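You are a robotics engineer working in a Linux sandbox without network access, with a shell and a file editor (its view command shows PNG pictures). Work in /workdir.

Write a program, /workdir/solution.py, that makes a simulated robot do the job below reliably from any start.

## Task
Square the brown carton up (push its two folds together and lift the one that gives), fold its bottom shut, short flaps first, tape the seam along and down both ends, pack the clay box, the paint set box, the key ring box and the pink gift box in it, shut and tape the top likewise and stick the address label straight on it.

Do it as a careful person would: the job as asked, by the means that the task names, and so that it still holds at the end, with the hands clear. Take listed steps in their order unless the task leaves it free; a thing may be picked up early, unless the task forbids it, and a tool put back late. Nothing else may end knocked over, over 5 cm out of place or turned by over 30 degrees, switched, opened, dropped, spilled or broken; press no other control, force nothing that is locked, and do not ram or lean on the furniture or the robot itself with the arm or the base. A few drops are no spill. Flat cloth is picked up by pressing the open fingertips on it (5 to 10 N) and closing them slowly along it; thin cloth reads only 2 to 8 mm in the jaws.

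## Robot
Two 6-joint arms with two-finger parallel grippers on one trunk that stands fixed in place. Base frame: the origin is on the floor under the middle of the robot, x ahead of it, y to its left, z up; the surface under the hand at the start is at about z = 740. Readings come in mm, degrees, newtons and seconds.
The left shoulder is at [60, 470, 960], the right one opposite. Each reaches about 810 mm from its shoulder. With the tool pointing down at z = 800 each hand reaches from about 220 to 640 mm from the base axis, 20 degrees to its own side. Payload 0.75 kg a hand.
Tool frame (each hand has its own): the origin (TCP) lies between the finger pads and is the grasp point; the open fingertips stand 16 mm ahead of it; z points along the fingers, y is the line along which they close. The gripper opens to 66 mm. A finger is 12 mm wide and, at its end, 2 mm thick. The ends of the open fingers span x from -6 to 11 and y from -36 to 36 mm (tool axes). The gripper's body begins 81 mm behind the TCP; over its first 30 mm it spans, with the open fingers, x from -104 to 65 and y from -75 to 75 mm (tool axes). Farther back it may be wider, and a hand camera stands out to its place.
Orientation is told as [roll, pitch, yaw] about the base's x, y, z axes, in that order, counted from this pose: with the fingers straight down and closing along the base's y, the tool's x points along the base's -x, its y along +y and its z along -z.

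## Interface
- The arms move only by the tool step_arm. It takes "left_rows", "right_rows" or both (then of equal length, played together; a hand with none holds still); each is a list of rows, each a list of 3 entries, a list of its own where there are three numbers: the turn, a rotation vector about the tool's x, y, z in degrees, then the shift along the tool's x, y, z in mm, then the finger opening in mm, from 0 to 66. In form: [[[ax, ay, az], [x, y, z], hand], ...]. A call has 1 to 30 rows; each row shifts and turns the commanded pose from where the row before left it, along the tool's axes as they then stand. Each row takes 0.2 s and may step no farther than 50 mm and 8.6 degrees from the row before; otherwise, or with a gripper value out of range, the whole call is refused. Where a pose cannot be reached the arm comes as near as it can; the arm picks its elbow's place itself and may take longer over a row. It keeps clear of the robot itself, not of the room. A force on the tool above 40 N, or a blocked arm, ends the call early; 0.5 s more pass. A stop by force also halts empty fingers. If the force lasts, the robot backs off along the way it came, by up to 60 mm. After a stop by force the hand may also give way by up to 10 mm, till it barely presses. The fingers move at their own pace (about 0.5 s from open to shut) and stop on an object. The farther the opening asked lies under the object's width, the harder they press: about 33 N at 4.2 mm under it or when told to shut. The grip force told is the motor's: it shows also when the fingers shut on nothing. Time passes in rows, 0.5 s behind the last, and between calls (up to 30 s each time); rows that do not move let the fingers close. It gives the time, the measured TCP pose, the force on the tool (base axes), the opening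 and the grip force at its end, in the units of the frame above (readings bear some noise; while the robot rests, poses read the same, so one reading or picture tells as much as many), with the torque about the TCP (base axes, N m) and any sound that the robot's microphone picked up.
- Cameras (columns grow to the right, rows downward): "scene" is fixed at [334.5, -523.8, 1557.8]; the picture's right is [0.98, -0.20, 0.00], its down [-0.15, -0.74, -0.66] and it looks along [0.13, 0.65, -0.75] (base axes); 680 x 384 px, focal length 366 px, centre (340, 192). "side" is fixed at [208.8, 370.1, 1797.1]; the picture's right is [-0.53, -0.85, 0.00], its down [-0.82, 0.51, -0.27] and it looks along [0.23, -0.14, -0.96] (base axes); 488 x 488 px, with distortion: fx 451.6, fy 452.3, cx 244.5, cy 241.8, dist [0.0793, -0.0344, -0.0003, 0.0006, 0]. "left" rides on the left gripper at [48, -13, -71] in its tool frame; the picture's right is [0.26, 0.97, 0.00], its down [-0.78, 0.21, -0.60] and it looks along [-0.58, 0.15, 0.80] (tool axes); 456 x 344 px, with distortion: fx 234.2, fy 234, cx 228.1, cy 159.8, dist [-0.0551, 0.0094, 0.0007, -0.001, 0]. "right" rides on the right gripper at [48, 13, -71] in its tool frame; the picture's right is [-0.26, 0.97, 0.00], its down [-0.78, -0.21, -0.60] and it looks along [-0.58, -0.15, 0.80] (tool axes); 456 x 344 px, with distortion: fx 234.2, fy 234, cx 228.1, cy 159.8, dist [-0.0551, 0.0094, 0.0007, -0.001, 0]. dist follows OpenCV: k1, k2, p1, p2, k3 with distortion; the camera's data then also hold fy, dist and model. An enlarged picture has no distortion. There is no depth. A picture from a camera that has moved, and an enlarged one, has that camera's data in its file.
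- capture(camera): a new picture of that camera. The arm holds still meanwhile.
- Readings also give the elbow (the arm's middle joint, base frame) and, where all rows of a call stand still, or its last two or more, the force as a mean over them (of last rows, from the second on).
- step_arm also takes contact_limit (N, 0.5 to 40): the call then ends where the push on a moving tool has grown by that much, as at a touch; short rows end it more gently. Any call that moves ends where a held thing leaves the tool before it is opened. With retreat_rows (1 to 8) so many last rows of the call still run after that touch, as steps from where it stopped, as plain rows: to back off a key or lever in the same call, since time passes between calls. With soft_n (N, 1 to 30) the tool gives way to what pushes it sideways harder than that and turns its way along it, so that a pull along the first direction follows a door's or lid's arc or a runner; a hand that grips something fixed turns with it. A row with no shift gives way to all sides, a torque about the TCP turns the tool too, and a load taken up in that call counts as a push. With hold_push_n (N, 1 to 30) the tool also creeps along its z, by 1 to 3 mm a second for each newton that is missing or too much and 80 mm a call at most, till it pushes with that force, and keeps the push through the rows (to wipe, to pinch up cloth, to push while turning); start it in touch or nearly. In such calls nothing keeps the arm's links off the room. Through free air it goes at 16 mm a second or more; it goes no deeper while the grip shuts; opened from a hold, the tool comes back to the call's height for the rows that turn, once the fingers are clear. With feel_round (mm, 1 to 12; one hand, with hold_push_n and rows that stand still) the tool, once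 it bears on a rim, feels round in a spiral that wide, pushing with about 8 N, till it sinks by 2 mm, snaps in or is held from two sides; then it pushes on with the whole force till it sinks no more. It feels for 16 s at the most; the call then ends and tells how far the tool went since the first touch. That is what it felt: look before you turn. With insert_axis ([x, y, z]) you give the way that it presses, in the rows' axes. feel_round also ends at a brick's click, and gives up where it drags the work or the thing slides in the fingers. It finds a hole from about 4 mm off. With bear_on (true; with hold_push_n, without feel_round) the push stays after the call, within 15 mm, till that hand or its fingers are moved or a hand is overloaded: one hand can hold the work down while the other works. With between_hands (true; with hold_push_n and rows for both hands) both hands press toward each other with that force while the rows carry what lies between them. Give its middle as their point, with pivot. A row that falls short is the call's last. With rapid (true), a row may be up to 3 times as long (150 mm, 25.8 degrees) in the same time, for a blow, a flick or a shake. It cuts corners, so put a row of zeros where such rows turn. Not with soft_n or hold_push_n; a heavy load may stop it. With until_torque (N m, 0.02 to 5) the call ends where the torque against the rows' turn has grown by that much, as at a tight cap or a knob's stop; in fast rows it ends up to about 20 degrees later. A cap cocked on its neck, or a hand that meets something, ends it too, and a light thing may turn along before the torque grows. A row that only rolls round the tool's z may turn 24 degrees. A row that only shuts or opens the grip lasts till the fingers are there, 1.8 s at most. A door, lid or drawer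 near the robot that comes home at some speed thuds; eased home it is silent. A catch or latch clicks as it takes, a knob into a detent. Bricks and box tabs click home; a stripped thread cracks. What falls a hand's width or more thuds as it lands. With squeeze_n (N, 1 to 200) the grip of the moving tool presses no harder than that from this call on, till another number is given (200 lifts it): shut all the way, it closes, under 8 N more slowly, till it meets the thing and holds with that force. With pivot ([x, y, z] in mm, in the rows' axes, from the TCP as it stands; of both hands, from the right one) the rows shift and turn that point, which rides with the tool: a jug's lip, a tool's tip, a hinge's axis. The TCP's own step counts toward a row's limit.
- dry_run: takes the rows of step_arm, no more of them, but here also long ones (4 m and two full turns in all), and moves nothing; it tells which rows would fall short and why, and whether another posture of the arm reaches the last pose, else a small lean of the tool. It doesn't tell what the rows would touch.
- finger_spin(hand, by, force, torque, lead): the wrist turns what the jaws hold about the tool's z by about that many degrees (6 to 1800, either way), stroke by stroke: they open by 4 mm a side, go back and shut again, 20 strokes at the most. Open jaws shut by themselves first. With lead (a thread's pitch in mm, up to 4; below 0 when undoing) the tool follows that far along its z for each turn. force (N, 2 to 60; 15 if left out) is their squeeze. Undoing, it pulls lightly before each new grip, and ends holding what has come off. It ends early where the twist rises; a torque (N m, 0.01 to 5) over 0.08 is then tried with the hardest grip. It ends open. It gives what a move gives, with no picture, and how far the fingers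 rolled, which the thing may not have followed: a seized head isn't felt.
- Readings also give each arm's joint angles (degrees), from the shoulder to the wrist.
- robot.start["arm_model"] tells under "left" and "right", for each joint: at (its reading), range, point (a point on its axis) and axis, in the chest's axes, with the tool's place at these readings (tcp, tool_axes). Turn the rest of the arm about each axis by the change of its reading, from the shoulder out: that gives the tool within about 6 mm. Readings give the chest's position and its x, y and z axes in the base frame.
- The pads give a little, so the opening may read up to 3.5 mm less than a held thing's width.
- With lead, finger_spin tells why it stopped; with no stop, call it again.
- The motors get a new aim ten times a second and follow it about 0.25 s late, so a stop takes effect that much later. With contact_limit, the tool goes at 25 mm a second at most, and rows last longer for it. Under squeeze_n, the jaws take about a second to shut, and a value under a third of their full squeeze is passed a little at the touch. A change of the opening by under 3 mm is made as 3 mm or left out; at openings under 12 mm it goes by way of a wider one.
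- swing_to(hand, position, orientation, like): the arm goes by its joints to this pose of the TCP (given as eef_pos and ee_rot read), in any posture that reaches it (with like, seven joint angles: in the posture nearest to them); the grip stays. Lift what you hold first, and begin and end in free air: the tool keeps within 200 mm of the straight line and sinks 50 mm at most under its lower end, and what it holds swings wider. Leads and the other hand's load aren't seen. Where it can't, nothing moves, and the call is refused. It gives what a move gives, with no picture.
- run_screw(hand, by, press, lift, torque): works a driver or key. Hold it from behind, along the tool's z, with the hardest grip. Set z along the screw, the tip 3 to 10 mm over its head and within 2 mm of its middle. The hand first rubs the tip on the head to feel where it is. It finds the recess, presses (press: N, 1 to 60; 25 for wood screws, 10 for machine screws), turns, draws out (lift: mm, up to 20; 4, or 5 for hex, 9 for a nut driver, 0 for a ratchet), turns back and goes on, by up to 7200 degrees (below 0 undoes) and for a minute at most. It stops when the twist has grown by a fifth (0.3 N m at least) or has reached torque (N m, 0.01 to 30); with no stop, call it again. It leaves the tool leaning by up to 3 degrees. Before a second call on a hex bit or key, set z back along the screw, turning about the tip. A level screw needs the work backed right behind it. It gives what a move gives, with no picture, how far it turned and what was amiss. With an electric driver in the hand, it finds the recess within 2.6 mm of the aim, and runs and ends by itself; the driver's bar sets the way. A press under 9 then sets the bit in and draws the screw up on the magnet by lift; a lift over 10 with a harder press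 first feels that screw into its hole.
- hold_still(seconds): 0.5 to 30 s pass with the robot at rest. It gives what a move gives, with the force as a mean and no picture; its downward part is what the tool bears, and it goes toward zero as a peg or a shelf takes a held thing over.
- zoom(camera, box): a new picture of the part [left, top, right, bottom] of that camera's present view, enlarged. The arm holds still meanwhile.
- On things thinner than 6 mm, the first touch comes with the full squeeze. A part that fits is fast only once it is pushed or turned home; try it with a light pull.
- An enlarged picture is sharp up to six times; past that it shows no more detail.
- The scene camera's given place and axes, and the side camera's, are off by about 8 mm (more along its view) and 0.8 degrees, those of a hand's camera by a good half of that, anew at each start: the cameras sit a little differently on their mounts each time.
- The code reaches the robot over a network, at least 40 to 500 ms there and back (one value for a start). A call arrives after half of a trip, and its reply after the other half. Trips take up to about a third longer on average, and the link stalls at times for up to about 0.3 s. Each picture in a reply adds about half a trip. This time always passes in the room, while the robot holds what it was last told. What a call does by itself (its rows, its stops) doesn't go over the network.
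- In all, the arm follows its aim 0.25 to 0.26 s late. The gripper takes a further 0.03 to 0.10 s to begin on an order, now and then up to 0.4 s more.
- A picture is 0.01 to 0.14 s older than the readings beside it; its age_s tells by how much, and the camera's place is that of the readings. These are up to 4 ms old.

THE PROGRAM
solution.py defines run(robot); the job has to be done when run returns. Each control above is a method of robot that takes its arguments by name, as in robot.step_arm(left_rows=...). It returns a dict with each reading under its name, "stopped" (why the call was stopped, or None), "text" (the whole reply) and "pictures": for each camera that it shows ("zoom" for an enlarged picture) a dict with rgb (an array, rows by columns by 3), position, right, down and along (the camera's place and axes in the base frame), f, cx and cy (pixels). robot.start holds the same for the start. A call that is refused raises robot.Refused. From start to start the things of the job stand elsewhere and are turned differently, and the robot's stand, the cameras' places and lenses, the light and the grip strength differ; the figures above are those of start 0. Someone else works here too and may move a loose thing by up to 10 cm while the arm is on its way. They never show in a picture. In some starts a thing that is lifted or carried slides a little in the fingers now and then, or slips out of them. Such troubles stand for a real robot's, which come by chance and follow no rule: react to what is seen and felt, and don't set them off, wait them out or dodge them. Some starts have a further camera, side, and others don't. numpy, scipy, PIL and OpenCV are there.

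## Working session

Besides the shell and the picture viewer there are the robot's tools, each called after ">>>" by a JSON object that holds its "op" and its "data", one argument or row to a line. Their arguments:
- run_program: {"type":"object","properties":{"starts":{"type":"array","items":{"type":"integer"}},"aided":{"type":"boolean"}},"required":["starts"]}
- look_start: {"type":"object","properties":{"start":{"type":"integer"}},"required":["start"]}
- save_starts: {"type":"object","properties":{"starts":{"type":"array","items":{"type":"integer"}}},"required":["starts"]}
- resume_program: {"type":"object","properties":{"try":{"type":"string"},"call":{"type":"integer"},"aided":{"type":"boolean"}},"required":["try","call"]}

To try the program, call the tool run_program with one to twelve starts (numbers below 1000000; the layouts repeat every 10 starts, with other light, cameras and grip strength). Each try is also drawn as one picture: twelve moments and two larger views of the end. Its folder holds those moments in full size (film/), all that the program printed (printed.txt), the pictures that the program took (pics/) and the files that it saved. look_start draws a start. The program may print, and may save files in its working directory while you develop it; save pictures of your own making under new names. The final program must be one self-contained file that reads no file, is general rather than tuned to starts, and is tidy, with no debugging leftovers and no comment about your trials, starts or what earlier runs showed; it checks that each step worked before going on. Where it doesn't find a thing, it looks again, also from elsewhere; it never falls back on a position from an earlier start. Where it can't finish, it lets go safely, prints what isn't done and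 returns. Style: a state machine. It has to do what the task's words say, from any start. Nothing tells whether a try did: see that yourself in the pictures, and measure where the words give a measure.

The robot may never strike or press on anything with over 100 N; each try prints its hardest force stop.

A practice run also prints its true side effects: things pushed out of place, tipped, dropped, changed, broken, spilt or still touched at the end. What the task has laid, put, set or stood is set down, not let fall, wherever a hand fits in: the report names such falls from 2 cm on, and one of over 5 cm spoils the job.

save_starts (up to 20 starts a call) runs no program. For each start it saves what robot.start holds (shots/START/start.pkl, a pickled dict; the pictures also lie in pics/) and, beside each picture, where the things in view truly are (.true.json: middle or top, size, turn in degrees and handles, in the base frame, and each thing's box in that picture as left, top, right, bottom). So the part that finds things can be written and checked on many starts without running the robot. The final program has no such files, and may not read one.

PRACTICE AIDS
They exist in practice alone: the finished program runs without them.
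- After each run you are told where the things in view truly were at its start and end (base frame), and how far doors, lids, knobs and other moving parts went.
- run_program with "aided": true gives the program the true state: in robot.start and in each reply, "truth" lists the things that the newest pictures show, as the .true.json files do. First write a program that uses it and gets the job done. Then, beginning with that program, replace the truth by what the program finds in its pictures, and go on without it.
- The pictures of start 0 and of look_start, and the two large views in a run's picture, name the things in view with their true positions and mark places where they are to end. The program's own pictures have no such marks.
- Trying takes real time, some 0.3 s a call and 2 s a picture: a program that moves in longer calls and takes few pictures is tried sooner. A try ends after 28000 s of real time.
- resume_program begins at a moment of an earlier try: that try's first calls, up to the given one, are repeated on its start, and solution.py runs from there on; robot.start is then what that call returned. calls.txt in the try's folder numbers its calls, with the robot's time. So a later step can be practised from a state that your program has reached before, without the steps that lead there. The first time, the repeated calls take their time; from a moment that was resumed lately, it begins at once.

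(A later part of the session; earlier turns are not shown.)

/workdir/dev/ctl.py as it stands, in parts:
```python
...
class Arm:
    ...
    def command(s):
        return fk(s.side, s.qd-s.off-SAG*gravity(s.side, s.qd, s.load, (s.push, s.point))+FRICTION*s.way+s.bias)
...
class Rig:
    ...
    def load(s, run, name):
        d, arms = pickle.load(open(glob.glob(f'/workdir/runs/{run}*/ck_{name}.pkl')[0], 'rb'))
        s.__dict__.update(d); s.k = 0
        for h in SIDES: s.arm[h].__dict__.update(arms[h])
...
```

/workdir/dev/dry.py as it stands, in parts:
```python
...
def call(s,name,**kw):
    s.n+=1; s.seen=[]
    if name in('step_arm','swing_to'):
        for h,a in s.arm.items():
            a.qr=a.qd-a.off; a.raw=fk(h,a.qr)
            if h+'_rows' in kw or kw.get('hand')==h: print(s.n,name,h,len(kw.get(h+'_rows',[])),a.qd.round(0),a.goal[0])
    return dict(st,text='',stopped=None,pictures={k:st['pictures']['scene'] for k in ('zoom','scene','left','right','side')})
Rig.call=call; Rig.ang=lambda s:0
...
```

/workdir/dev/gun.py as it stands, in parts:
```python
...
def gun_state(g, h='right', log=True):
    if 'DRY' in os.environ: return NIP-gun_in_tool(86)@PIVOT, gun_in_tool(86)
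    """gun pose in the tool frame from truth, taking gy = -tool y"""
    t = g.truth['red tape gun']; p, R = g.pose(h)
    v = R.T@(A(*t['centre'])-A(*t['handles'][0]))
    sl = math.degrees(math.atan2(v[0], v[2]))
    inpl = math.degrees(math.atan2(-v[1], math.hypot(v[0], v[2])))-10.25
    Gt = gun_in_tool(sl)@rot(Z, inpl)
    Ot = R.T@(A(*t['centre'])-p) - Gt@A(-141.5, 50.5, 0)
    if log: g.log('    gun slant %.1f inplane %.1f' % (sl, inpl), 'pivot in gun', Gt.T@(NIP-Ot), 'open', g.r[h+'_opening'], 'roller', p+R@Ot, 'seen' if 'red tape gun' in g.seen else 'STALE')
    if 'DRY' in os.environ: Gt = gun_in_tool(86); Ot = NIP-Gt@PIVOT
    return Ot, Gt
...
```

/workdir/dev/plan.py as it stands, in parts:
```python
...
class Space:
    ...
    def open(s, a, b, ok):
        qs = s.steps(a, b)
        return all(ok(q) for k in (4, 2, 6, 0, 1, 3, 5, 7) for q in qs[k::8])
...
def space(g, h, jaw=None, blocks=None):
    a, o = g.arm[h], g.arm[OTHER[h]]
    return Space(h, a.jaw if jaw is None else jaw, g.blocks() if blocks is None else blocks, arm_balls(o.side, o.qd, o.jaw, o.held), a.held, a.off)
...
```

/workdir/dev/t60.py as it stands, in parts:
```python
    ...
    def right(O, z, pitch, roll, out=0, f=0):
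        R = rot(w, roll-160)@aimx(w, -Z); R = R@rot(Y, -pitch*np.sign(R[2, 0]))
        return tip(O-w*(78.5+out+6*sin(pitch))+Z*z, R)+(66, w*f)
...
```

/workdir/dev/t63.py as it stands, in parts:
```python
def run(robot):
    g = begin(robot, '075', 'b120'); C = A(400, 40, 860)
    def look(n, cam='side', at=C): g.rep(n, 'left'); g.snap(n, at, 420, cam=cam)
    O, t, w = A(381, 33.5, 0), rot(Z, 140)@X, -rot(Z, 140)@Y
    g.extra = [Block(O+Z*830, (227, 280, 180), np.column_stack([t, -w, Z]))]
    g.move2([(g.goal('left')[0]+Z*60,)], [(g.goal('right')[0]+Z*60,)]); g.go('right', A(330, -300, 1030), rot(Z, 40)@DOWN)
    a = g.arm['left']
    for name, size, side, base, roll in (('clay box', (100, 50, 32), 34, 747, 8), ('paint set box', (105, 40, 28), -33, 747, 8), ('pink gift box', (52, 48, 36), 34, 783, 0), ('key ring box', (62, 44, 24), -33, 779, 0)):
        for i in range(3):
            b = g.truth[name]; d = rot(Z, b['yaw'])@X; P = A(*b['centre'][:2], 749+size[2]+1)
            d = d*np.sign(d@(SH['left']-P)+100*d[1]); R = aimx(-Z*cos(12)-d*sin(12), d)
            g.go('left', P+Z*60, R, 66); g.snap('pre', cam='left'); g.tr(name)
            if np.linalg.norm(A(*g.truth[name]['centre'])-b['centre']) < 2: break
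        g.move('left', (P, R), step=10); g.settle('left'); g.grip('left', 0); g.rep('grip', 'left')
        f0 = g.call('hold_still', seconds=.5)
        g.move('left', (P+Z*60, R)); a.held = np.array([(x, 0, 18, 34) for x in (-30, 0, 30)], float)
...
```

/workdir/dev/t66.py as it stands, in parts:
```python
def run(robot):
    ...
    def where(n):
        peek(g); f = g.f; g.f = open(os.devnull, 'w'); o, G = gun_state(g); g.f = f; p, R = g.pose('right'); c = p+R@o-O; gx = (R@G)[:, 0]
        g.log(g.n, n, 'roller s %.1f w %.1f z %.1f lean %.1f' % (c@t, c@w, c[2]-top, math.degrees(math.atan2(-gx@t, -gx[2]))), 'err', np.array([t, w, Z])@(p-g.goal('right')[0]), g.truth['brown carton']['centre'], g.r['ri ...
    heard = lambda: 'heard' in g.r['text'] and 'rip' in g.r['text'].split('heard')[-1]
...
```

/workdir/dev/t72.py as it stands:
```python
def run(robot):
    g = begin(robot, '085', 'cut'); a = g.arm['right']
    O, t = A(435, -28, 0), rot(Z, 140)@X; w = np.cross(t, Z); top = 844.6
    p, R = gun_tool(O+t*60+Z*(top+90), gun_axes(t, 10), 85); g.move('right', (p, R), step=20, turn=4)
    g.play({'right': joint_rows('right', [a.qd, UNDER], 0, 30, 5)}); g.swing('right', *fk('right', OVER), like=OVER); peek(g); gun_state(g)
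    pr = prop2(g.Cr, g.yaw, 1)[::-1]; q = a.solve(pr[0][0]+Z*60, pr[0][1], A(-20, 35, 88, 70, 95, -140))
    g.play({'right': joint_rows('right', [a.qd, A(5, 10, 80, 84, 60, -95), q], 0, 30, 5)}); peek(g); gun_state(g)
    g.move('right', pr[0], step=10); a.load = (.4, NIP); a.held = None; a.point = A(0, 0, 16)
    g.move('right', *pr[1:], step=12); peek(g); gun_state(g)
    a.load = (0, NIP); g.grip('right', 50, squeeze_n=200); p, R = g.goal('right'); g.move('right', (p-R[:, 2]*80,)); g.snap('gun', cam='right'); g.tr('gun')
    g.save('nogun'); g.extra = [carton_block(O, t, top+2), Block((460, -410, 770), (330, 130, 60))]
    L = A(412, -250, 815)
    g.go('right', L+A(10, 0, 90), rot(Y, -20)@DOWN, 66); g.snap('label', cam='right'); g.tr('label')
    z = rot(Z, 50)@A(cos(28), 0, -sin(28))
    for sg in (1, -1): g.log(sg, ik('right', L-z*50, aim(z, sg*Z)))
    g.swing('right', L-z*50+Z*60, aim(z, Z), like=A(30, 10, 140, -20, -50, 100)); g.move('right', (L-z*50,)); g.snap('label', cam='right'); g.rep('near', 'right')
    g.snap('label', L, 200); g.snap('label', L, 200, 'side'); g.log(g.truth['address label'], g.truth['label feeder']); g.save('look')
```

```bash
cd /workdir/dev; python3 - <<'E'
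import cv2,numpy as np,json,glob
ims=[]
for i,c in ((0,'left'),(0,'right'),(2,'left'),(2,'right'),(5,'left'),(3,'right'),(8,'left'),(8,'right'),(13,'left'),(18,'right'),(15,'left'),(12,'right')):
    im=cv2.imread(f'../shots/{i}/pics/000_{c}.png'); im=cv2.resize(im,(456,344)); cv2.putText(im,f'{i}{c}',(4,18),0,.6,(0,255,255),2); ims.append(im)
cv2.imwrite('../pics/m.png',np.vstack([np.hstack(ims[i:i+4]) for i in range(0,12,4)]))
for i in range(10):
    T={}
    for f in glob.glob(f'../shots/{i}/pics/*.true.json'):
        for t in json.load(open(f))['things']: T[t['name']]=t
    print(i,*[f"{k.split()[0] if 'label' not in k else k[:7]} {[int(v) for v in T[k]['centre'][:2]]} {T[k]['yaw']:.0f};" for k in ('brown carton','order ware board','label feeder','red tape gun','clay box','paint set box','key ring box','pink gift box') if k in T])
import pickle
for i in (0,1,7):
    s=pickle.load(open(f'../shots/{i}/start.pkl','rb')); print({k:(v['rgb'].shape,v['f'],v.get('dist')) for k,v in s['pictures'].items()}, [k for k in s['pictures']['left']])
E
```

```text
0 brown [430, 100] -90; order [529, 424] 6; clay [522, 544] 9; paint [530, 464] 2; key [538, 385] 12; pink [545, 305] -1;
1 brown [430, 100] -90; order [443, 439] -7; label f [495, -250] -90; red [455, -405] 0; clay [463, 557] -4; paint [453, 478] -11; key [443, 399] -1; pink [433, 319] -14;
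2 brown [448, 87] -97; order [471, 409] 172; clay [449, 291] 175; paint [460, 370] 168; key [471, 449] 178; pink [482, 528] 165;
3 brown [460, 105] -106; order [451, 420] -170; label f [449, -262] -94; red [457, -412] -2; clay [467, 301] -167; paint [453, 380] -174; key [439, 458] -164; pink [425, 537] -177;
4 brown [430, 100] -90; order [456, 444] 108; label f [495, -250] -90; red [454, -405] 0; clay [341, 411] 111; paint [417, 436] 104; key [493, 461] 114; pink [568, 487] 101;
5 brown [480, 100] -90; order [451, 454] -3; clay [461, 574] 0; paint [458, 494] -7; key [454, 414] 3; pink [451, 334] -10;
6 brown [430, 100] -90; order [447, 404] 176; clay [434, 284] 179; paint [439, 364] 172; key [445, 444] -178; pink [451, 524] 169;
7 brown [449, 87] -80; clay [425, 521] 31; paint [463, 450] 24; key [502, 380] 34; pink [540, 310] 21;
8 brown [380, 100] -90; order [402, 411] 173; clay [382, 293] 176; paint [392, 372] 169; key [402, 451] 179; pink [412, 531] 166;
9 brown [430, 100] -90; order [449, 419] 64; clay [344, 476] 67; paint [415, 441] 60; key [487, 406] 70; pink [559, 371] 57;
{'scene': ((384, 680, 3), 365.8, None), 'right': ((344, 456, 3), 234.2, array([-0.0551,  0.0094,  0.0007, -0.001 ,  0.    ])), 'left': ((344, 456, 3), 234.2, array([-0.0551,  0.0094,  0.0007, -0.001 ,  0.    ])), 'side': ((488, 488, 3), 451.6, array([ 0.0793, -0.0344, -0.0003,  0.0006,  0.    ]))} ['position', 'right', 'down', 'along', 'f', 'cx', 'cy', 'fy', 'dist', 'model', 'age_s', 'rgb']
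{'scene': ((384, 680, 3), 393.9, None), 'right': ((344, 456, 3), 234.2, array([-0.0551,  0.0094,  0.0007, -0.001 ,  0.    ])), 'left': ((344, 456, 3), 234.2, array([-0.0551,  0.0094,  0.0007, -0.001 ,  0.    ])), 'side': ((488, 488, 3), 519.4, array([ 0.0793, -0.0344, -0.0003,  0.0006,  0.    ]))} ['position', 'right', 'down', 'along', 'f', 'cx', 'cy', 'fy', 'dist', 'model', 'age_s', 'rgb']
{'scene': ((384, 680, 3), 371.9, None), 'right': ((344, 456, 3), 234.2, array([-0.0551,  0.0094,  0.0007, -0.001 ,  0.    ])), 'left': ((344, 456, 3), 234.2, array([-0.0551,  0.0094,  0.0007, -0.001 ,  0.    ])), 'side': ((488, 488, 3), 492.4, array([ 0.0793, -0.0344, -0.0003,  0.0006,  0.    ]))} ['position', 'right', 'down', 'along', 'f', 'cx', 'cy', 'fy', 'dist', 'model', 'age_s', 'rgb']
```

View /workdir/pics/m.png

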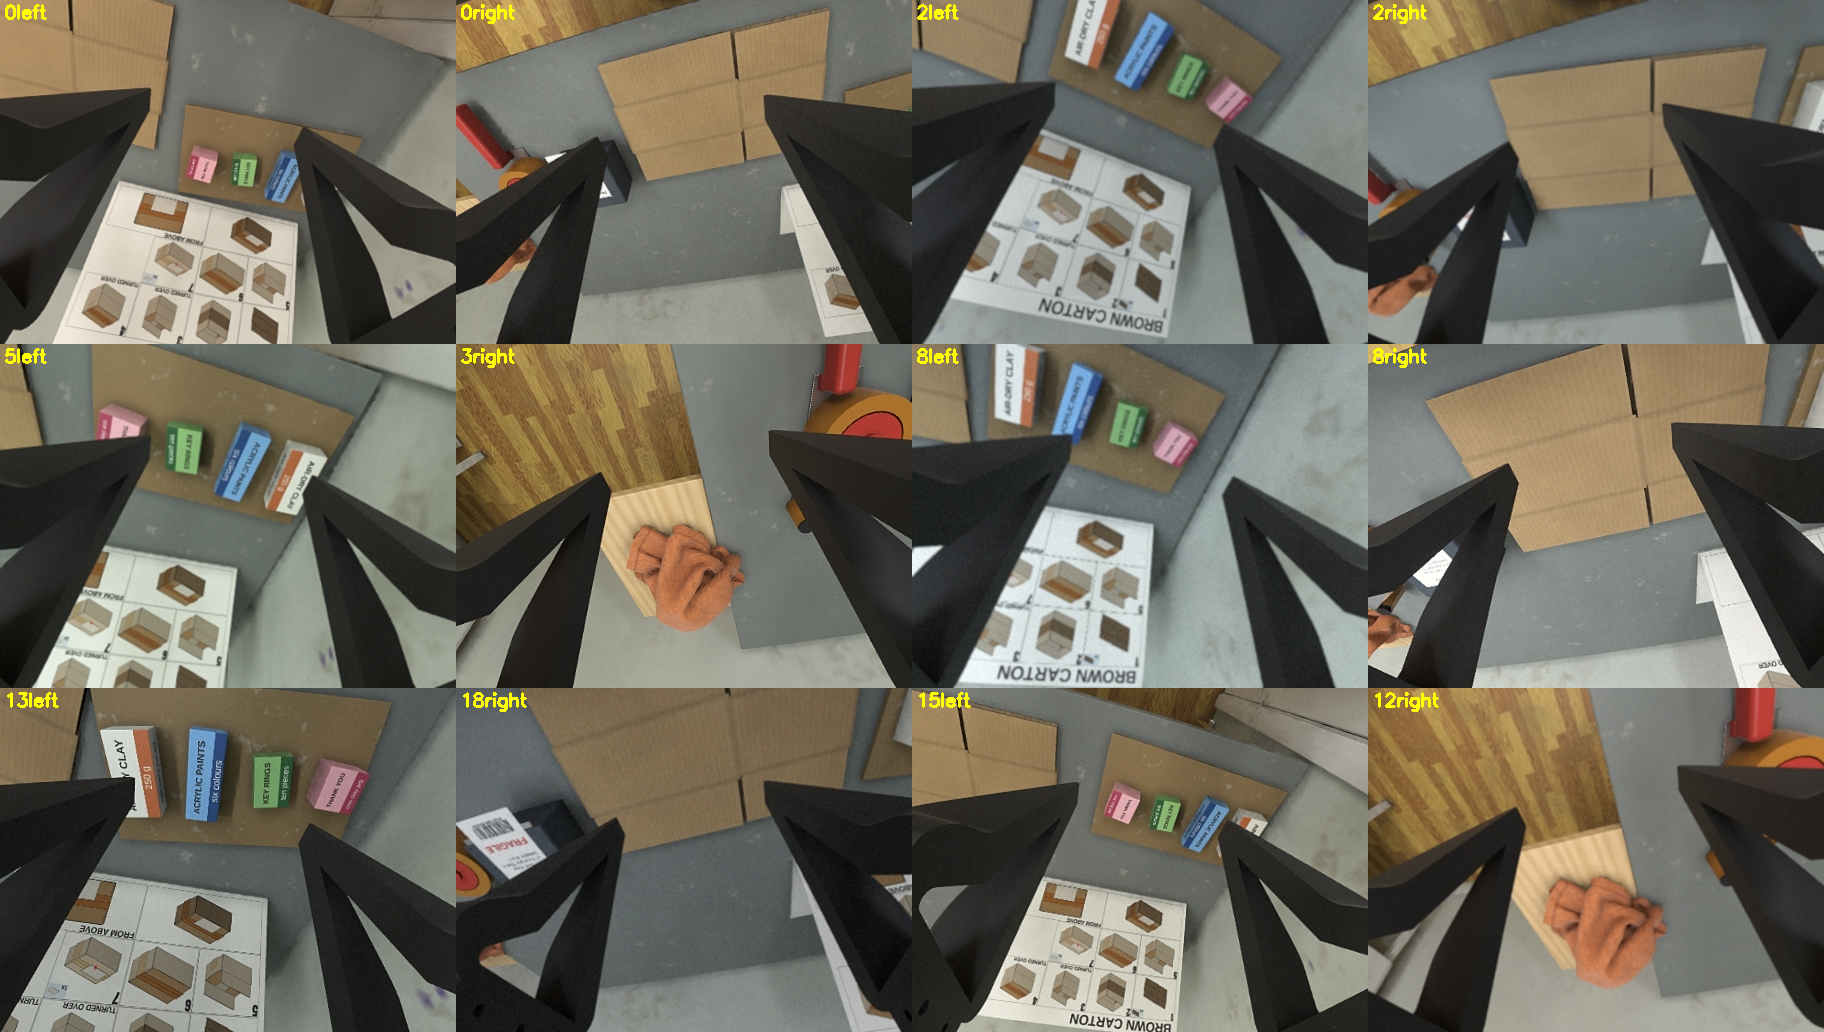

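```bash
mkdir -p /workdir/dev/src; cd /workdir/dev/src
cat > a_geo.py <<'E'
"""Square, shut, tape, pack and label a carton with two arms.

The job is a state machine (class Job). It stands on four layers: geometry, a controller for the soft arms,
a planner for moves through free air, and vision that fits the outlines of known shapes to the pictures.
Lengths are in mm, angles in degrees, forces in newtons; vectors are in the base frame unless said otherwise.
"""
import math
from typing import NamedTuple

import cv2
import numpy as np
from scipy.spatial.transform import Rotation

# ---------------------------------------------------------------------------------------------------- geometry

X, Y, Z = np.eye(3)
ZERO = np.zeros(3)
DOWN = np.diag([-1., 1., -1.])
TIP = np.array([0., 0., 16.])
norm = np.linalg.norm


def vec(*values):
    return np.array(values, float)


def sin(angle):
    return math.sin(math.radians(angle))


def cos(angle):
    return math.cos(math.radians(angle))


def unit(v):
    return v / norm(v)


def heading(v):
    return math.degrees(math.atan2(v[1], v[0]))


def wrapped(angle, period=360):
    return (angle + period / 2) % period - period / 2


def from_rotvec(v):
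    return cv2.Rodrigues(np.radians(np.asarray(v, float)))[0]


def rotvec(R):
    return np.degrees(Rotation.from_matrix(R).as_rotvec())


def rot(axis, angle):
    return from_rotvec(unit(axis) * angle)


def axes_zx(z, x):
    """Tool axes with z as given and x as near as may be to the given one."""
    z = unit(z)
    x = unit(x - z * (x @ z))
    return np.column_stack([x, np.cross(z, x), z])


def axes_zy(z, y):
    return axes_zx(z, np.cross(y, z))


def leaning(way, angle):
    """Direction of fingers that point down from a hand which leans toward `way`."""
    return -Z * cos(angle) - way * sin(angle)


class Pose(NamedTuple):
    """An aim for a hand. `jaw` and `push` (the force to press with) stay as they were if left out."""
    p: np.ndarray
    R: np.ndarray
    jaw: float = None
    push: np.ndarray = None

    def shifted(self, by):
        return self._replace(p=self.p + by)

    def having(self, **changes):
        return self._replace(**changes)


def placed(point, R, jaw=None, push=None, spot=TIP):
    """The pose that brings `spot` (tool frame) to `point`."""
    return Pose(point - R @ spot, R, jaw, push)


class Block:
    def __init__(self, centre, size, yaw=0.):
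        self.centre, self.half, self.R = np.asarray(centre, float), np.asarray(size, float) / 2, rot(Z, yaw)

    def distance(self, points):
        d = np.abs((points - self.centre) @ self.R) - self.half
        return norm(np.maximum(d, 0), axis=-1) + np.minimum(d.max(-1), 0)


class Trouble(Exception):
    """A step did not go as planned; the job looks again and may repeat it."""


class Stopped(Trouble):
    """The robot ended a move early."""


class Unreachable(Trouble):
    """No posture or no free way leads to a pose."""


# -------------------------------------------------------------------------------------------------- kinematics

SIDES = LEFT, RIGHT = 'left', 'right'
OTHER = {LEFT: RIGHT, RIGHT: LEFT}
MIRROR = {LEFT: -1., RIGHT: 1.}
SHOULDER = {LEFT: vec(60, 470, 960), RIGHT: vec(60, -470, 960)}
UPPER_ARM, FOREARM, HAND, BEND = 305.9, 300., 199.8, 11.31
LIMITS = np.array([[-175, 175], [-104, 70], [2, 178], [-175, 175], [-105, 126], [-175, 175]], float)
FLANGE = np.array([[0, 0, 1], [0, 1, 0], [-1, 0, 0]], float)


def chain(side, q):
    """The six joint axes, the elbow, the wrist and the tool's axes."""
    m = MIRROR[side]
    base = from_rotvec((0, 0, m * q[0]))
    elbow = SHOULDER[side] + base @ vec(sin(q[1] + BEND), 0, cos(q[1] + BEND)) * UPPER_ARM
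    fore = base @ from_rotvec((0, q[1] + q[2] - 90, 0))
    rolled = fore @ from_rotvec((m * q[3], 0, 0))
    R = rolled @ from_rotvec((0, q[4], 0)) @ from_rotvec((m * q[5], 0, 0)) @ FLANGE
    axes = np.array([m * Z, base[:, 1], base[:, 1], m * fore[:, 0], rolled[:, 1], m * R[:, 2]])
    return axes, elbow, elbow + fore[:, 0] * FOREARM, R


def forward(side, q):
    _, _, wrist, R = chain(side, q)
    return Pose(wrist + R[:, 2] * HAND, R)


def inverse(side, pose):
    """The two elbow-up postures of a pose, the wrist bent either way; none if it is out of reach."""
    m = MIRROR[side]
    w = pose.p - pose.R[:, 2] * HAND - SHOULDER[side]
    d = norm(w)
    if not 60 < d < UPPER_ARM + FOREARM - .5:
        return []
    lift = math.degrees(math.acos((UPPER_ARM ** 2 + d ** 2 - FOREARM ** 2) / (2 * UPPER_ARM * d)))
    knee = math.degrees(math.acos((UPPER_ARM ** 2 + FOREARM ** 2 - d ** 2) / (2 * UPPER_ARM * FOREARM)))
    q2, q3 = heading((w[2], norm(w[:2]))) - lift - BEND, 180 - knee + BEND
    M = (from_rotvec((0, 0, heading(w))) @ from_rotvec((0, q2 + q3 - 90, 0))).T @ pose.R @ FLANGE.T
    q5 = math.degrees(math.acos(min(1, max(-1, M[0, 0]))))
    return [vec(m * heading(w), q2, q3, m * heading((-g * M[2, 0], g * M[1, 0])), g * q5,
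                m * heading((g * M[0, 2], g * M[0, 1]))) for g in (1, -1)]


def joint_margin(q):
    return np.minimum(q - LIMITS[:, 0], LIMITS[:, 1] - q).min()


def nearest(postures, q):
    return min(postures, key=lambda other: np.abs(other - q).sum())


E
cat > b_arm.py <<'E'
# ----------------------------------------------------------------------------------------------------- control

SOFTNESS = vec(.42, .17, .11, .5, .4, .5)  # degrees that a joint gives per N m
STICTION = vec(.08, .72, .28, .08, .14, .12)  # degrees that a moving joint trails its command
NO_LOAD = (0., ZERO)


class Arm:
    """One arm in true coordinates. Its commands lead the aim by what weight, push and friction will take away."""

    def __init__(self, side, reply):
        self.side = side
        self.offset = np.zeros(6)  # true joint angles less the readings
        self.load = NO_LOAD  # kg, and its centre in the tool frame
        self.spot = TIP  # where the push acts, tool frame
        self.held = np.zeros((0, 4))  # balls round what the hand carries, tool frame
        self.jaw = 66.
        self.read(reply)
        self.adopt()

    def read(self, reply):
        self.reading = np.delete(np.array(reply[self.side + '_joint angles'], float), 2)
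        self.opening = reply[self.side + '_opening']

    @property
    def q(self):
        return self.reading + self.offset

    @property
    def pose(self):
        return forward(self.side, self.q)

    def adopt(self):
        """Take the place where the arm is for its aim; its command is then known only roughly."""
        self.posture, self.way, self.bias = self.q, np.zeros(6), np.zeros(6)
        self.aim = self.pose.having(jaw=self.jaw, push=ZERO)
        self.command, self.adrift = self.lead(), True

    def torques(self):
        axes, elbow, wrist, R = chain(self.side, self.posture)
        shoulder, p = SHOULDER[self.side], wrist + R[:, 2] * HAND
        pivots = np.array([shoulder, shoulder, elbow, wrist, wrist, wrist])
        masses = ((.79, shoulder + (elbow - shoulder) * .67, 2), (.32, elbow + (wrist - elbow) * .35, 3),
                  (.41, elbow + (wrist - elbow) * .85, 4), (.665, wrist + R[:, 2] * 90.5, 6),
                  (self.load[0], p + R @ self.load[1], 6))
        torque = -(axes * np.cross(p + R @ self.spot - pivots, self.aim.push)).sum(1)
        for mass, centre, joints in masses:
            torque[:joints] += (axes * np.cross(centre - pivots, -Z * 9.81 * mass)).sum(1)[:joints]
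        return torque / 1000

    def lead(self):
        q = self.posture - self.offset - SOFTNESS * self.torques() + STICTION * self.way + self.bias
        return forward(self.side, q)

    def postures(self, pose, bent=None, margin=0):
        return [q for q in inverse(self.side, pose)
                if joint_margin(q - self.offset) > margin and (bent is None or q[4] * bent > 0)]

    def solve(self, pose, near=None):
        postures = self.postures(pose)
        if not postures:
            raise Unreachable(f'the {self.side} hand cannot reach {pose.p.round()}')
        return nearest(postures, self.posture if near is None else near)

    def check(self, path):
        q = self.posture
        for pose in path:
            q, before = self.solve(pose, q), q
            if np.abs(q - before).max() > 40:
                raise Unreachable(f'the {self.side} wrist would flip at {pose.p.round()}')

    def row(self, pose):
        """The step_arm row that moves the aim on to this pose."""
        q = self.solve(pose)
        self.way = np.clip(self.way + (q - self.posture) / .12, -1, 1)
        self.posture, self.aim, self.jaw = q, pose, pose.jaw
        old, new = self.command, self.lead()
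        turn, shift = rotvec(old.R.T @ new.R), old.R.T @ (new.p - old.p)
        turn *= min(1, 8.5 / (norm(turn) + 1e-9))
        shift *= min(1, 49.5 / (norm(shift) + 1e-9))
        self.command = Pose(old.p + old.R @ shift, old.R @ from_rotvec(turn))
        return [turn.round(4).tolist(), shift.round(3).tolist(), float(pose.jaw)]

    def line(self, poses, step, turn, start=None):
        """Poses, one a row, along straight lines through the given ones."""
        path, a = [], start or self.aim
        for b in poses:
            b = filled(b, a)
            path += between(a, b, rows_between(a, b, step, turn))
            a = b
        return path


def filled(pose, before):
    return pose.having(jaw=before.jaw if pose.jaw is None else pose.jaw,
                       push=before.push if pose.push is None else pose.push)


def rows_between(a, b, step, turn):
    return max(1, math.ceil(max(norm(b.p - a.p) / step, norm(rotvec(b.R @ a.R.T)) / turn, norm(b.push - a.push) / 5)))


def between(a, b, rows):
    v = rotvec(b.R @ a.R.T)
    return [Pose(a.p + (b.p - a.p) * k, from_rotvec(v * k) @ a.R, b.jaw, a.push + (b.push - a.push) * k)
            for k in np.arange(1, rows + 1) / rows]


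class Arms:
    """Both arms, moved through the robot's calls."""

    def __init__(self, robot):
        self.robot = robot
        self.reply = robot.start
        self.arm = {side: Arm(side, robot.start) for side in SIDES}
        self.left, self.right = self.arm[LEFT], self.arm[RIGHT]

    def call(self, name, **arguments):
        try:
            reply = getattr(self.robot, name)(**arguments)
        except self.robot.Refused as refusal:
            raise Unreachable(f'{name} was refused: {refusal}') from None
        if 'time_s' in reply:
            self.reply = reply
            for arm in self.arm.values():
                arm.read(reply)
            if reply['stopped'] or 'out of reach' in reply['text']:
                for arm in self.arm.values():
                    arm.adopt()
                raise Stopped(reply['stopped'] or 'out of reach')
        return reply

    def heard(self, sound):
        return any(sound in line.split('heard')[1] for line in self.reply['text'].split('\n') if 'heard' in line)

    def play(self, paths, **options):
        for side, path in paths.items():
            self.arm[side].check(path)
        count = max(map(len, paths.values()))
        for first in range(0, count, 30):
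            rows = range(first, min(count, first + 30))
            self.call('step_arm', **options, **{side + '_rows': [self.arm[side].row(path[min(i, len(path) - 1)])
                                                                for i in rows] for side, path in paths.items()})

    def move(self, side, *poses, step=20, turn=6, **options):
        self.play({side: self.arm[side].line(poses, step, turn)}, **options)

    def move_both(self, *pairs, step=20, turn=6, **options):
        """Both hands pass each pair of poses (left, right) at the same time."""
        paths, last = {LEFT: [], RIGHT: []}, (self.left.aim, self.right.aim)
        for pair in pairs:
            pair = [filled(b, a) for a, b in zip(last, pair)]
            rows = max(rows_between(a, b, step, turn) for a, b in zip(last, pair))
            for side, a, b in zip(SIDES, last, pair):
                paths[side] += between(a, b, rows)
            last = pair
        self.play(paths, **options)

    def shift(self, side, *shifts, **options):
        """Move on by each shift in turn, without pushing."""
        aim = self.arm[side].aim.having(push=ZERO)
        self.move(side, *[aim.shifted(total) for total in np.cumsum(shifts, 0)], **options)

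    def grip(self, side, jaw, **options):
        self.play({side: [self.arm[side].aim.having(jaw=jaw)] * 3}, **options)

    def swing(self, side, q):
        """Go by the joints to a posture. This also tells the robot the whole command anew."""
        arm = self.arm[side]
        arm.way, arm.bias = np.clip((q - arm.q) / 2, -1, 1), np.zeros(6)
        arm.posture, arm.aim = q, forward(side, q).having(jaw=arm.jaw, push=ZERO)
        arm.command = arm.lead()
        rpy = Rotation.from_matrix(arm.command.R @ DOWN).as_euler('xyz', degrees=True)
        try:
            self.call('swing_to', hand=side, position=arm.command.p.round(2).tolist(),
                      orientation=rpy.round(3).tolist(), like=np.insert(q - arm.offset, 2, 0).round(1).tolist())
        except Unreachable:
            arm.adopt()
            raise
        arm.adrift = False

    def settle(self, *sides, within=1.2):
        """Take up what is left between aim and reading while the hands are in free air."""
        for _ in range(3):
            astray = [self.arm[side] for side in sides if norm(self.arm[side].pose.p - self.arm[side].aim.p) > within]
            if not astray:
                return
            for arm in astray:
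                error = arm.posture - arm.q
                off = np.abs(error) > vec(.08, .1, .1, .25, .25, .5)
                arm.bias[off] += .8 * error[off]
                arm.way[off] = np.sign(error[off])
            self.play({arm.side: [arm.aim] for arm in astray})


E
cat > c_plan.py <<'E'
# ---------------------------------------------------------------------------------------------------- planning

TABLE = 740.
STAND = Block((0, 0, 435), (400, 1400, 800))
ROOM = [Block((1000, 0, TABLE - 40), (1600, 1600, 80)), STAND,
        Block((755, 350, 873), (230, 420, 270)), Block((500, 780, 1000), (2000, 260, 2000))]


def lattice(low, high, step=14):
    """Points on the edges of a block."""
    ticks = [np.linspace(a, b, int((b - a) / step) + 2) for a, b in zip(low, high)]
    points = np.stack(np.meshgrid(*ticks), -1).reshape(-1, 3)
    return points[((points == low) | (points == high)).sum(1) >= 2]


FINGER = np.array([(x, y, 16 - length) for length in (0, 8, 16, 26, 36, 48, 61, 74, 88) for k in [min(1, length / 62)]
                   for x in np.linspace(-6 - 20 * k, 6 + 28 * k, 3) for y in (0, 2 + 27 * k)])
PALM = np.vstack([lattice((-30, -76, -100), (22, 76, -72)), lattice((-104, -27, -135), (-30, 27, -88)),
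                  lattice((38, -25, -87), (62, 25, -61)), lattice((-35, -35, -225), (38, 35, -100), 22)])


def fingers(jaw):
    return [(FINGER + Y * jaw / 2) * vec(1, sign, 1) for sign in (1, -1)]


def clearance(pose, blocks, behind=0):
    """Least distance of the blocks from the hand, leaving out the first `behind` mm of the fingers."""
    points = np.vstack(fingers(pose.jaw) + [PALM])
    points = points[points[:, 2] <= 16 - behind] @ pose.R.T + pose.p
    return min(block.distance(points).min() for block in blocks)


def arm_balls(side, q, jaw, held):
    """Centres and radii of balls that wrap an arm and what it holds, and its wrist."""
    _, elbow, wrist, R = chain(side, q)
    hand = [(2 * k, sign * (jaw / 2 + 1 + 4.2 * k), 12 - 19 * k, 7 + 7.5 * k)
            for sign in (-1, 1) for k in (0, .5, 1, 1.7, 2.4, 3.2)]
    hand += [(-4, y, -88, 29) for y in (-56, -28, 0, 28, 56)] + [(0, 0, z, 44) for z in (-125, -165, -205)]
    hand += [(-80, 0, -112, 36), (-48, 0, -108, 33), (50, -10, -74, 22), (50, 10, -74, 22)]
    hand = np.vstack([hand, held])
    links = np.vstack([np.linspace(wrist, elbow, 8)[1:], np.linspace(elbow, SHOULDER[side], 7)[1:-1]])
    centres = np.vstack([(hand[:, :3] + Z * HAND) @ R.T + wrist, links])
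    return centres, np.append(hand[:, 3], np.full(len(links), 42.)), wrist


class Space:
    """The joint space of one arm among blocks and the other arm."""

    def __init__(self, arm, other, blocks, jaw):
        self.arm, self.jaw = arm, jaw
        self.other = arm_balls(other.side, other.posture, other.jaw, other.held)
        self.centres, self.turns, self.halves = (np.array([getattr(b, k) for b in blocks])
                                                 for k in ('centre', 'R', 'half'))

    def room(self, q):
        centres, radii, wrist = arm_balls(self.arm.side, q, self.jaw, self.arm.held)
        over_stand = wrist[0] < 265 and wrist[2] < 912
        if joint_margin(q - self.arm.offset) < 2 or not 20 < q[2] < 170 or abs(q[4]) < 12 or over_stand:
            return -1e3
        d = np.abs((centres - self.centres[:, None]) @ self.turns) - self.halves[:, None]
        d = norm(np.maximum(d, 0), axis=-1) + np.minimum(d.max(-1), 0)
        apart = norm(centres[:, None] - self.other[0], axis=-1) - self.other[1] - 10
        return min((d - radii).min(), (apart - radii[:, None]).min())

    def way(self, start, end, gap=22):
        """Postures from start to end with free straight moves between them, found by two random trees."""
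        ends = [(q, self.room(q)) for q in (start, end)]

        def free(a, b):
            steps = np.linspace(a, b, 2 + int(np.abs(b - a) @ vec(10, 10, 7, 4, 4, 2) / 22))[1:]
            return all(self.room(q) > min([gap] + [room - 2 + np.abs(q - e).max() * (.8 if room > -1e3 else 60)
                                                   for e, room in ends])
                       for k in (4, 2, 6, 0, 1, 3, 5, 7) for q in steps[k::8])

        def branch(tree, q):
            return min(tree, key=lambda way: np.abs(way[-1] - q).sum())

        if free(start, end):
            return [start, end]
        random, trees = np.random.default_rng(0), [[[start]], [[end]]]
        for i in range(1500):
            q = start + (end - start) * random.random() - vec(0, 12, 6, 0, 0, 0)
            q += random.normal(size=6) * vec(14, 18, 22, 16, 18, 16) * (1 + i / 300)
            mine = branch(trees[i % 2], q)
            q = mine[-1] + (q - mine[-1]) * min(1, (6 + 30 * random.random()) / np.abs(q - mine[-1]).max())
            if not free(mine[-1], q):
                continue
            trees[i % 2].append(mine + [q])
            theirs = branch(trees[1 - i % 2], q)
            if free(q, theirs[-1]):
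                way = (mine + [q] + theirs[::-1])[::-1 if i % 2 else 1]
                kept = [0]
                while kept[-1] < len(way) - 1:
                    j = kept[-1]
                    kept.append(next(k for k in range(len(way) - 1, j, -1) if k == j + 1 or free(way[j], way[k])))
                return [way[k] for k in kept]
        raise Unreachable(f'no free way for the {self.arm.side} arm')


def joint_path(side, way, jaw, step=42, turn=7.5):
    """Poses, one a row, along straight lines in joint space."""
    path = []
    for a, b in zip(way, way[1:]):
        probes = [forward(side, q) for q in np.linspace(a, b, 9)]
        rows = 8 * max(max(norm(u.p - v.p) / step, norm(rotvec(u.R.T @ v.R)) / turn) for u, v in zip(probes, probes[1:]))
        rows = math.ceil(max(rows, np.abs(b - a).max() / 12, 1))
        path += [forward(side, q).having(jaw=jaw, push=ZERO) for q in np.linspace(a, b, rows + 1)[1:]]
    return path


E
cat > d_see.py <<'E'
# ------------------------------------------------------------------------------------------------------ vision
# A shape is an array of solids. A solid is a slanted block: a corner and the three edges that leave it.

CORNERS = np.array([[i, j, k] for i in (0, 1) for j in (0, 1) for k in (0, 1)], float)
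EDGES = np.array([(a, b) for a in CORNERS for b in CORNERS if (b - a).sum() == 1 and (b >= a).all()])


def solid(low, high):
    return np.vstack([low, np.diag(np.subtract(high, low))]).astype(float)


def posed(shape, origin, R):
    shape = np.asarray(shape) @ R.T
    shape[:, 0] += origin
    return shape


def points_of(shape, which, where):
    return shape[which, 0] + np.einsum('nk,nkd->nd', where, shape[which, 1:])


def struck(shape, eye, points):
    """Whether the ray from the eye through each point meets the shape."""
    inverses = np.linalg.inv(shape[:, 1:])
    start = np.einsum('sd,sdk->sk', eye - shape[:, 0], inverses)[:, None]
    along = (points - eye) @ inverses + 1e-12
    a, b = -start / along, (1 - start) / along
    near, far = np.minimum(a, b).max(2), np.maximum(a, b).min(2)
    return ((near < far) & (far > 0)).any(0)


def outline(shape, eye, step):
    """Points of the shape's outline as seen from the eye: solid, place in it, outward direction."""
    which, where, along = [], [], []
    for i, block in enumerate(shape):
        for a, b in EDGES:
            edge = (b - a) @ block[1:]
            count = int(norm(edge) / step)
            if count:
                which.append(np.full(count, i))
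                where.append(a + np.outer((np.arange(count) + .5) / count, b - a))
                along.append(np.tile(edge, (count, 1)))
    which, where = np.concatenate(which), np.vstack(where)
    points = points_of(shape, which, where)
    out = np.cross(np.vstack(along), points - eye)
    out /= norm(out, axis=1)[:, None] + 1e-9
    ahead, behind = (struck(shape, eye, points + out * .3 * sign) | struck(shape, eye, points + out * 4 * sign)
                     for sign in (1, -1))
    rim = ahead != behind
    return which[rim], where[rim], np.where(ahead[:, None], -out, out)[rim]


def ramp(value, low, high):
    return np.clip((value - low) / (high - low), 0, 1)


class View:
    """A picture with its camera's place, and its colours balanced on what is grey in it."""

    def __init__(self, camera, picture):
        self.camera = camera
        self.focus = vec(picture['f'], picture.get('fy', picture['f']))
        self.centre = vec(picture['cx'], picture['cy'])
        self.lens = picture.get('dist')
        u, _, v = np.linalg.svd(np.column_stack([picture[k] for k in ('right', 'down', 'along')]))
        self.told = self.pose = Pose(np.array(picture['position'], float), u @ v)
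        rgb = cv2.GaussianBlur(picture['rgb'].astype(np.float32), (0, 0), .7) + 1
        sample = rgb[::4, ::4].reshape(-1, 3)
        share = sample / sample.sum(1, keepdims=True)
        grey = (np.ptp(share, axis=1) < .085) & (sample.mean(1) > 60) & (sample.max(1) < 245)
        if grey.mean() > .05:
            rgb /= 3 * np.median(share[grey], 0).astype(np.float32)
        self.light = rgb.mean(2)
        self.red, self.green, self.blue = np.moveaxis(rgb / (3 * self.light[..., None]), 2, 0)
        self.blind = np.zeros(self.light.shape, np.uint8)
        self.inks = {}

    def project(self, points, pose=None):
        pose = pose or self.pose
        v = (points - pose.p) @ pose.R
        xy = v[..., :2] / np.maximum(v[..., 2:], 1)
        if self.lens is not None:
            k1, k2, p1, p2, k3 = self.lens
            r2 = np.minimum((xy ** 2).sum(-1, keepdims=True), 3)
            skew = 2 * (xy[..., :1] * p2 + xy[..., 1:] * p1)
            xy = xy * (1 + r2 * (k1 + r2 * (k2 + r2 * k3)) + skew) + r2 * vec(p2, p1)
        return xy * self.focus + self.centre

    def on_plane(self, pixels, z):
        """Where the rays through these pixels come to the height z."""
        K = np.array([[self.focus[0], 0, self.centre[0]], [0, self.focus[1], self.centre[1]], [0, 0, 1]])
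        xy = cv2.undistortPoints(np.asarray(pixels, float).reshape(-1, 1, 2), K, self.lens).reshape(-1, 2)
        rays = np.column_stack([xy, np.ones(len(xy))]) @ self.pose.R.T
        return self.pose.p + rays * ((z - self.pose.p[2]) / np.minimum(rays[:, 2:], -1e-6))

    def cover(self, points):
        """Blind the part of the picture behind the hull of these points."""
        points = points[(points - self.pose.p) @ self.pose.R[:, 2] > 8]
        if len(points) > 2:
            cv2.fillConvexPoly(self.blind, cv2.convexHull(np.clip(self.project(points), -4e3, 4e3).astype(np.int32)), 1)

    def ink(self, colour):
        """How well each pixel has the colour, from 0 to 1; not a number where that cannot be told."""
        if colour not in self.inks:
            self.inks[colour] = np.where(self.blind, np.nan, colour(self)).astype(np.float32)
        return self.inks[colour]

    def sample(self, colour, pixels):
        flat = (pixels - .5).astype(np.float32).reshape(len(pixels), -1, 2)
        ink = cv2.remap(self.ink(colour), flat[..., 0], flat[..., 1], cv2.INTER_LINEAR, borderValue=np.nan)
        return ink.reshape(pixels.shape[:-1])

    def edges(self, shape, colour, reach, step):
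        """For the outline's points: the colour's nearest border within `reach` mm across the outline."""
        which, where, out = outline(shape, self.pose.p, step)
        points = points_of(shape, which, where)
        pixels = self.project(points)
        across = self.project(points + out) - pixels
        scale = norm(across, axis=1) + 1e-9
        across /= scale[:, None]
        pace = max(.5, reach * np.median(scale) / 40) if len(points) else 1
        span = int(max(reach * np.median(scale), 2.5) / pace) if len(points) else 1
        offsets = np.arange(-span - 6, span + 7) * pace
        seen = np.isfinite(self.sample(colour, pixels[:, None] + offsets[[span, span + 12], None] * across[:, None])).all(1)
        ink = self.sample(colour, pixels[:, None] + offsets[:, None] * across[:, None])
        drop = np.nan_to_num((ink[:, 3:-9] - ink[:, 9:-3]) * (ink[:, 12:] < .45) * (ink[:, :-12] > .4))
        offsets = offsets[6:-6]
        best = (drop * np.exp(-.5 * (offsets / offsets[-1]) ** 2)).argmax(1)
        peak = drop[np.arange(len(drop)), best]
        weights = np.maximum(drop - .5 * peak[:, None], 0) * (np.abs(np.arange(len(offsets)) - best[:, None]) < 6)
        borders = pixels + across * ((weights @ offsets) / (weights.sum(1) + 1e-9))[:, None]
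        found = peak > .3
        return Edges(which[found], where[found], borders[found], (across / scale[:, None])[found], (seen | found).sum())


class Edges(NamedTuple):
    which: np.ndarray
    where: np.ndarray
    pixels: np.ndarray
    across: np.ndarray  # mm outward for a pixel to the right and one down
    expected: int


class Fit(NamedTuple):
    x: np.ndarray
    doubt: np.ndarray  # how far off each number may be
    share: float  # of the outline in view, the part that lies on a border of the colour
    count: int  # the number of outline points in that part


def kraft(view):
    warm = view.red - view.blue
    return np.where((view.light < 52) & (warm < .1), np.nan, ramp(warm, .02, .14))


def search(views, model, starts, colour, reach, pace):
    """The best of the starts, each shifted in its first two numbers (x, y) over a grid."""
    ticks = np.arange(-int(reach / pace), int(reach / pace) + 1) * pace
    shifts = np.stack(np.meshgrid(ticks, ticks, [0.]), -1).reshape(-1, 1, 3)
    best = (-np.inf, None)
    for x in starts:
        shape, score = model(x), 0
        for view in views:
            which, where, out = outline(shape, view.pose.p, 2 * pace)
            points = points_of(shape, which, where) + shifts
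            inside, outside = (view.sample(colour, view.project(points + out * sign * pace)) for sign in (-1, 1))
            score = score + np.nansum(inside - .5, 1) + np.nansum(.5 - outside, 1) + np.nansum(inside * (1 - outside), 1)
        i = int(np.argmax(score))
        if score[i] > best[0]:
            best = (score[i], x + np.append(shifts[i, 0, :2], np.zeros(len(x) - 2)))
    return best[1]


def fit(views, model, x, spread, colour, reaches=(16, 9, 5, 3, 3), step=7, cameras=None, likely=None):
    """Lay the outline of model(x) on the colour's borders in all views. cameras(x) lets x move the cameras too."""
    x, spread = np.array(x, float), np.array(spread, float)
    likely = x.copy() if likely is None else likely
    cameras = cameras or (lambda _: [view.pose for view in views])

    def misses(x):
        shape = model(x)
        return np.concatenate([((view.project(points_of(shape, e.which, e.where), pose) - e.pixels) * e.across).sum(1)
                               for view, pose, e in zip(views, cameras(x), edges)])

    for reach in reaches:
        for view, pose in zip(views, cameras(x)):
            view.pose = pose
        edges = [view.edges(model(x), colour, reach, step) for view in views]
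        miss, noise = misses(x), max(.6, reach / 5)
        slopes = np.column_stack([(misses(x + h) - miss) / 1e-3 for h in np.diag(spread * 1e-3)])
        change, pull = np.zeros(len(x)), (likely - x) / spread
        for loose in (4, 2, 1, 1, 1):
            weights = 1 / (1 + ((miss + slopes @ change) / (noise * loose)) ** 2) ** 1.5 / (3 * noise) ** 2
            normal = slopes.T @ (slopes * weights[:, None]) + np.eye(len(x))
            change = np.linalg.solve(normal, pull - slopes.T @ (weights * miss))
        x += change * spread
    for view, pose in zip(views, cameras(x)):
        view.pose = pose
    count = int((np.abs(misses(x)) < 2).sum())
    doubt = np.sqrt(np.diag(np.linalg.inv(normal))) * spread
    return Fit(x, doubt, count / max(1, sum(e.expected for e in edges)), count)


# ------------------------------------------------------------------------------------------ the things' shapes

LENGTH, WIDTH, CARD, FLAP = 220., 150., 3.5, 75.  # the carton inside, its card, its flaps
HINGES = (47., 50.5)  # of the short and the long flaps, from the middle of the walls


def tube(skew, upper=(0, 0, 0, 0), lower=(0, 0, 0, 0)):
    """The carton round the middle of its front wall, with x toward its left end, y out of that wall, z along the tube.

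    `skew` is 90 when it is square; the flaps (left, back, right, front) are folded inward by the angles given."""
    side = WIDTH * vec(-cos(skew), -sin(skew), 0)
    corners = [X * LENGTH / 2, X * LENGTH / 2 + side, side - X * LENGTH / 2, -X * LENGTH / 2]
    shape = []
    for i, corner in enumerate(corners):
        run, hinge = corners[(i + 1) % 4] - corner, HINGES[i % 2]
        along = unit(run)
        out = vec(-along[1], along[0], 0)
        shape.append((corner - Z * hinge, run, Z * 2 * hinge, out * CARD))
        for up, fold in ((Z, upper[i]), (-Z, lower[i])):
            face = (out * cos(fold) + up * sin(fold)) * CARD
            shape.append((corner + along * 3 + up * hinge + (out * CARD - face) / 2, run - along * 6,
                          (up * cos(fold) - out * sin(fold)) * FLAP, face))
    return np.array(shape)


def lying_carton(x):
    """x: the middle of the front wall on the table, the heading of the left end, the skew."""
    left = rot(Z, x[2]) @ X
    return posed(tube(x[3]), vec(x[0], x[1], TABLE + CARD), np.column_stack([left, -Z, np.cross(Z, left)]))


E
cd ..; cat > v1.py <<'E'
import glob,pickle,time,sys
exec(''.join(open(f).read() for f in sorted(glob.glob('/workdir/dev/src/[a-d]_*.py'))))
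np.set_printoptions(precision=2,suppress=True,linewidth=200)
for i in range(20):
    s=pickle.load(open(f'../shots/{i}/start.pkl','rb')); v=View('scene',s['pictures']['scene']); t=time.time()
    x=search([v],lying_carton,[vec(430,100,a,2) for a in range(60,121,6)],kraft,130,13); t1=time.time()
    f=fit([v],lying_carton,x,(30,30,8,.01),kraft,(20,12,8,6))
    import json; T=[t for t in json.load(open(f'../shots/{i}/pics/000_scene.true.json'))['things'] if t['name']=='brown carton'][0]
    print(i,f.x-[*T['centre'][:2],T['yaw']+180,2],f.doubt,round(f.share,2),f.count,'%.2f %.2f'%(t1-t,time.time()-t1))
print(s['pictures']['left'])
E
python3 v1.py 2>&1 | cut -c1-300 | head -30
```

```text
0 [-12.37   4.73  -0.14  -0.  ] [0.45 0.77 0.2  0.01] 0.61 132 0.07 0.05
1 [-2.62 -3.43  0.06  0.  ] [0.52 0.6  0.23 0.01] 0.98 169 0.07 0.05
2 [15.02  3.55 -0.36  0.  ] [0.48 0.58 0.22 0.01] 0.99 168 0.07 0.05
3 [-11.97 -10.24   0.53  -0.  ] [0.67 0.71 0.26 0.01] 0.65 108 0.07 0.05
4 [-5.98 32.65  0.56  0.  ] [0.64 0.72 0.27 0.01] 0.85 146 0.07 0.05
5 [-4.83 -0.25  0.24  0.  ] [0.67 0.68 0.29 0.01] 0.75 114 0.07 0.05
6 [-7.92 12.61  0.07  0.  ] [0.44 0.63 0.21 0.01] 1.0 187 0.07 0.05
7 [21.25 -5.88 -1.1   0.  ] [0.63 0.9  0.28 0.01] 0.56 93 0.07 0.05
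8 [-7.79 -4.01  0.19  0.  ] [0.68 0.33 0.22 0.01] 0.69 190 0.07 0.05
9 [ 7.48 20.07  0.45 -0.  ] [0.55 0.66 0.26 0.01] 0.85 146 0.07 0.05
10 [-14.55  -2.03  -0.37  -0.  ] [0.7  0.35 0.25 0.01] 0.63 177 0.07 0.05
11 [15.81 10.44 -0.62 -0.  ] [0.71 0.93 0.31 0.01] 0.47 85 0.07 0.05
12 [12.31 -8.46 -0.45  0.  ] [0.55 0.63 0.26 0.01] 0.91 159 0.07 0.05
13 [ 5.38 -1.59  1.24  0.  ] [0.64 0.72 0.27 0.01] 0.78 136 0.07 0.05
14 [-17.03  -5.93  -0.07   0.  ] [0.84 0.53 0.28 0.01] 0.76 128 0.07 0.05
Traceback (most recent call last):
  File "/workdir/dev/v1.py", line 8, in <module>
    import json; T=[t for t in json.load(open(f'../shots/{i}/pics/000_scene.true.json'))['things'] if t['name']=='brown carton'][0]
                   ~~~~~~~~~~~~~~~~~~~~~~~~~~~~~~~~~~~~~~~~~~~~~~~~~~~~~~~~~~~~~~~~~~~~~~~~~~~~~~~~~~~~~~~~~~~~~~~~~~~~~~~~~~~~~^^^
IndexError: list index out of range
```

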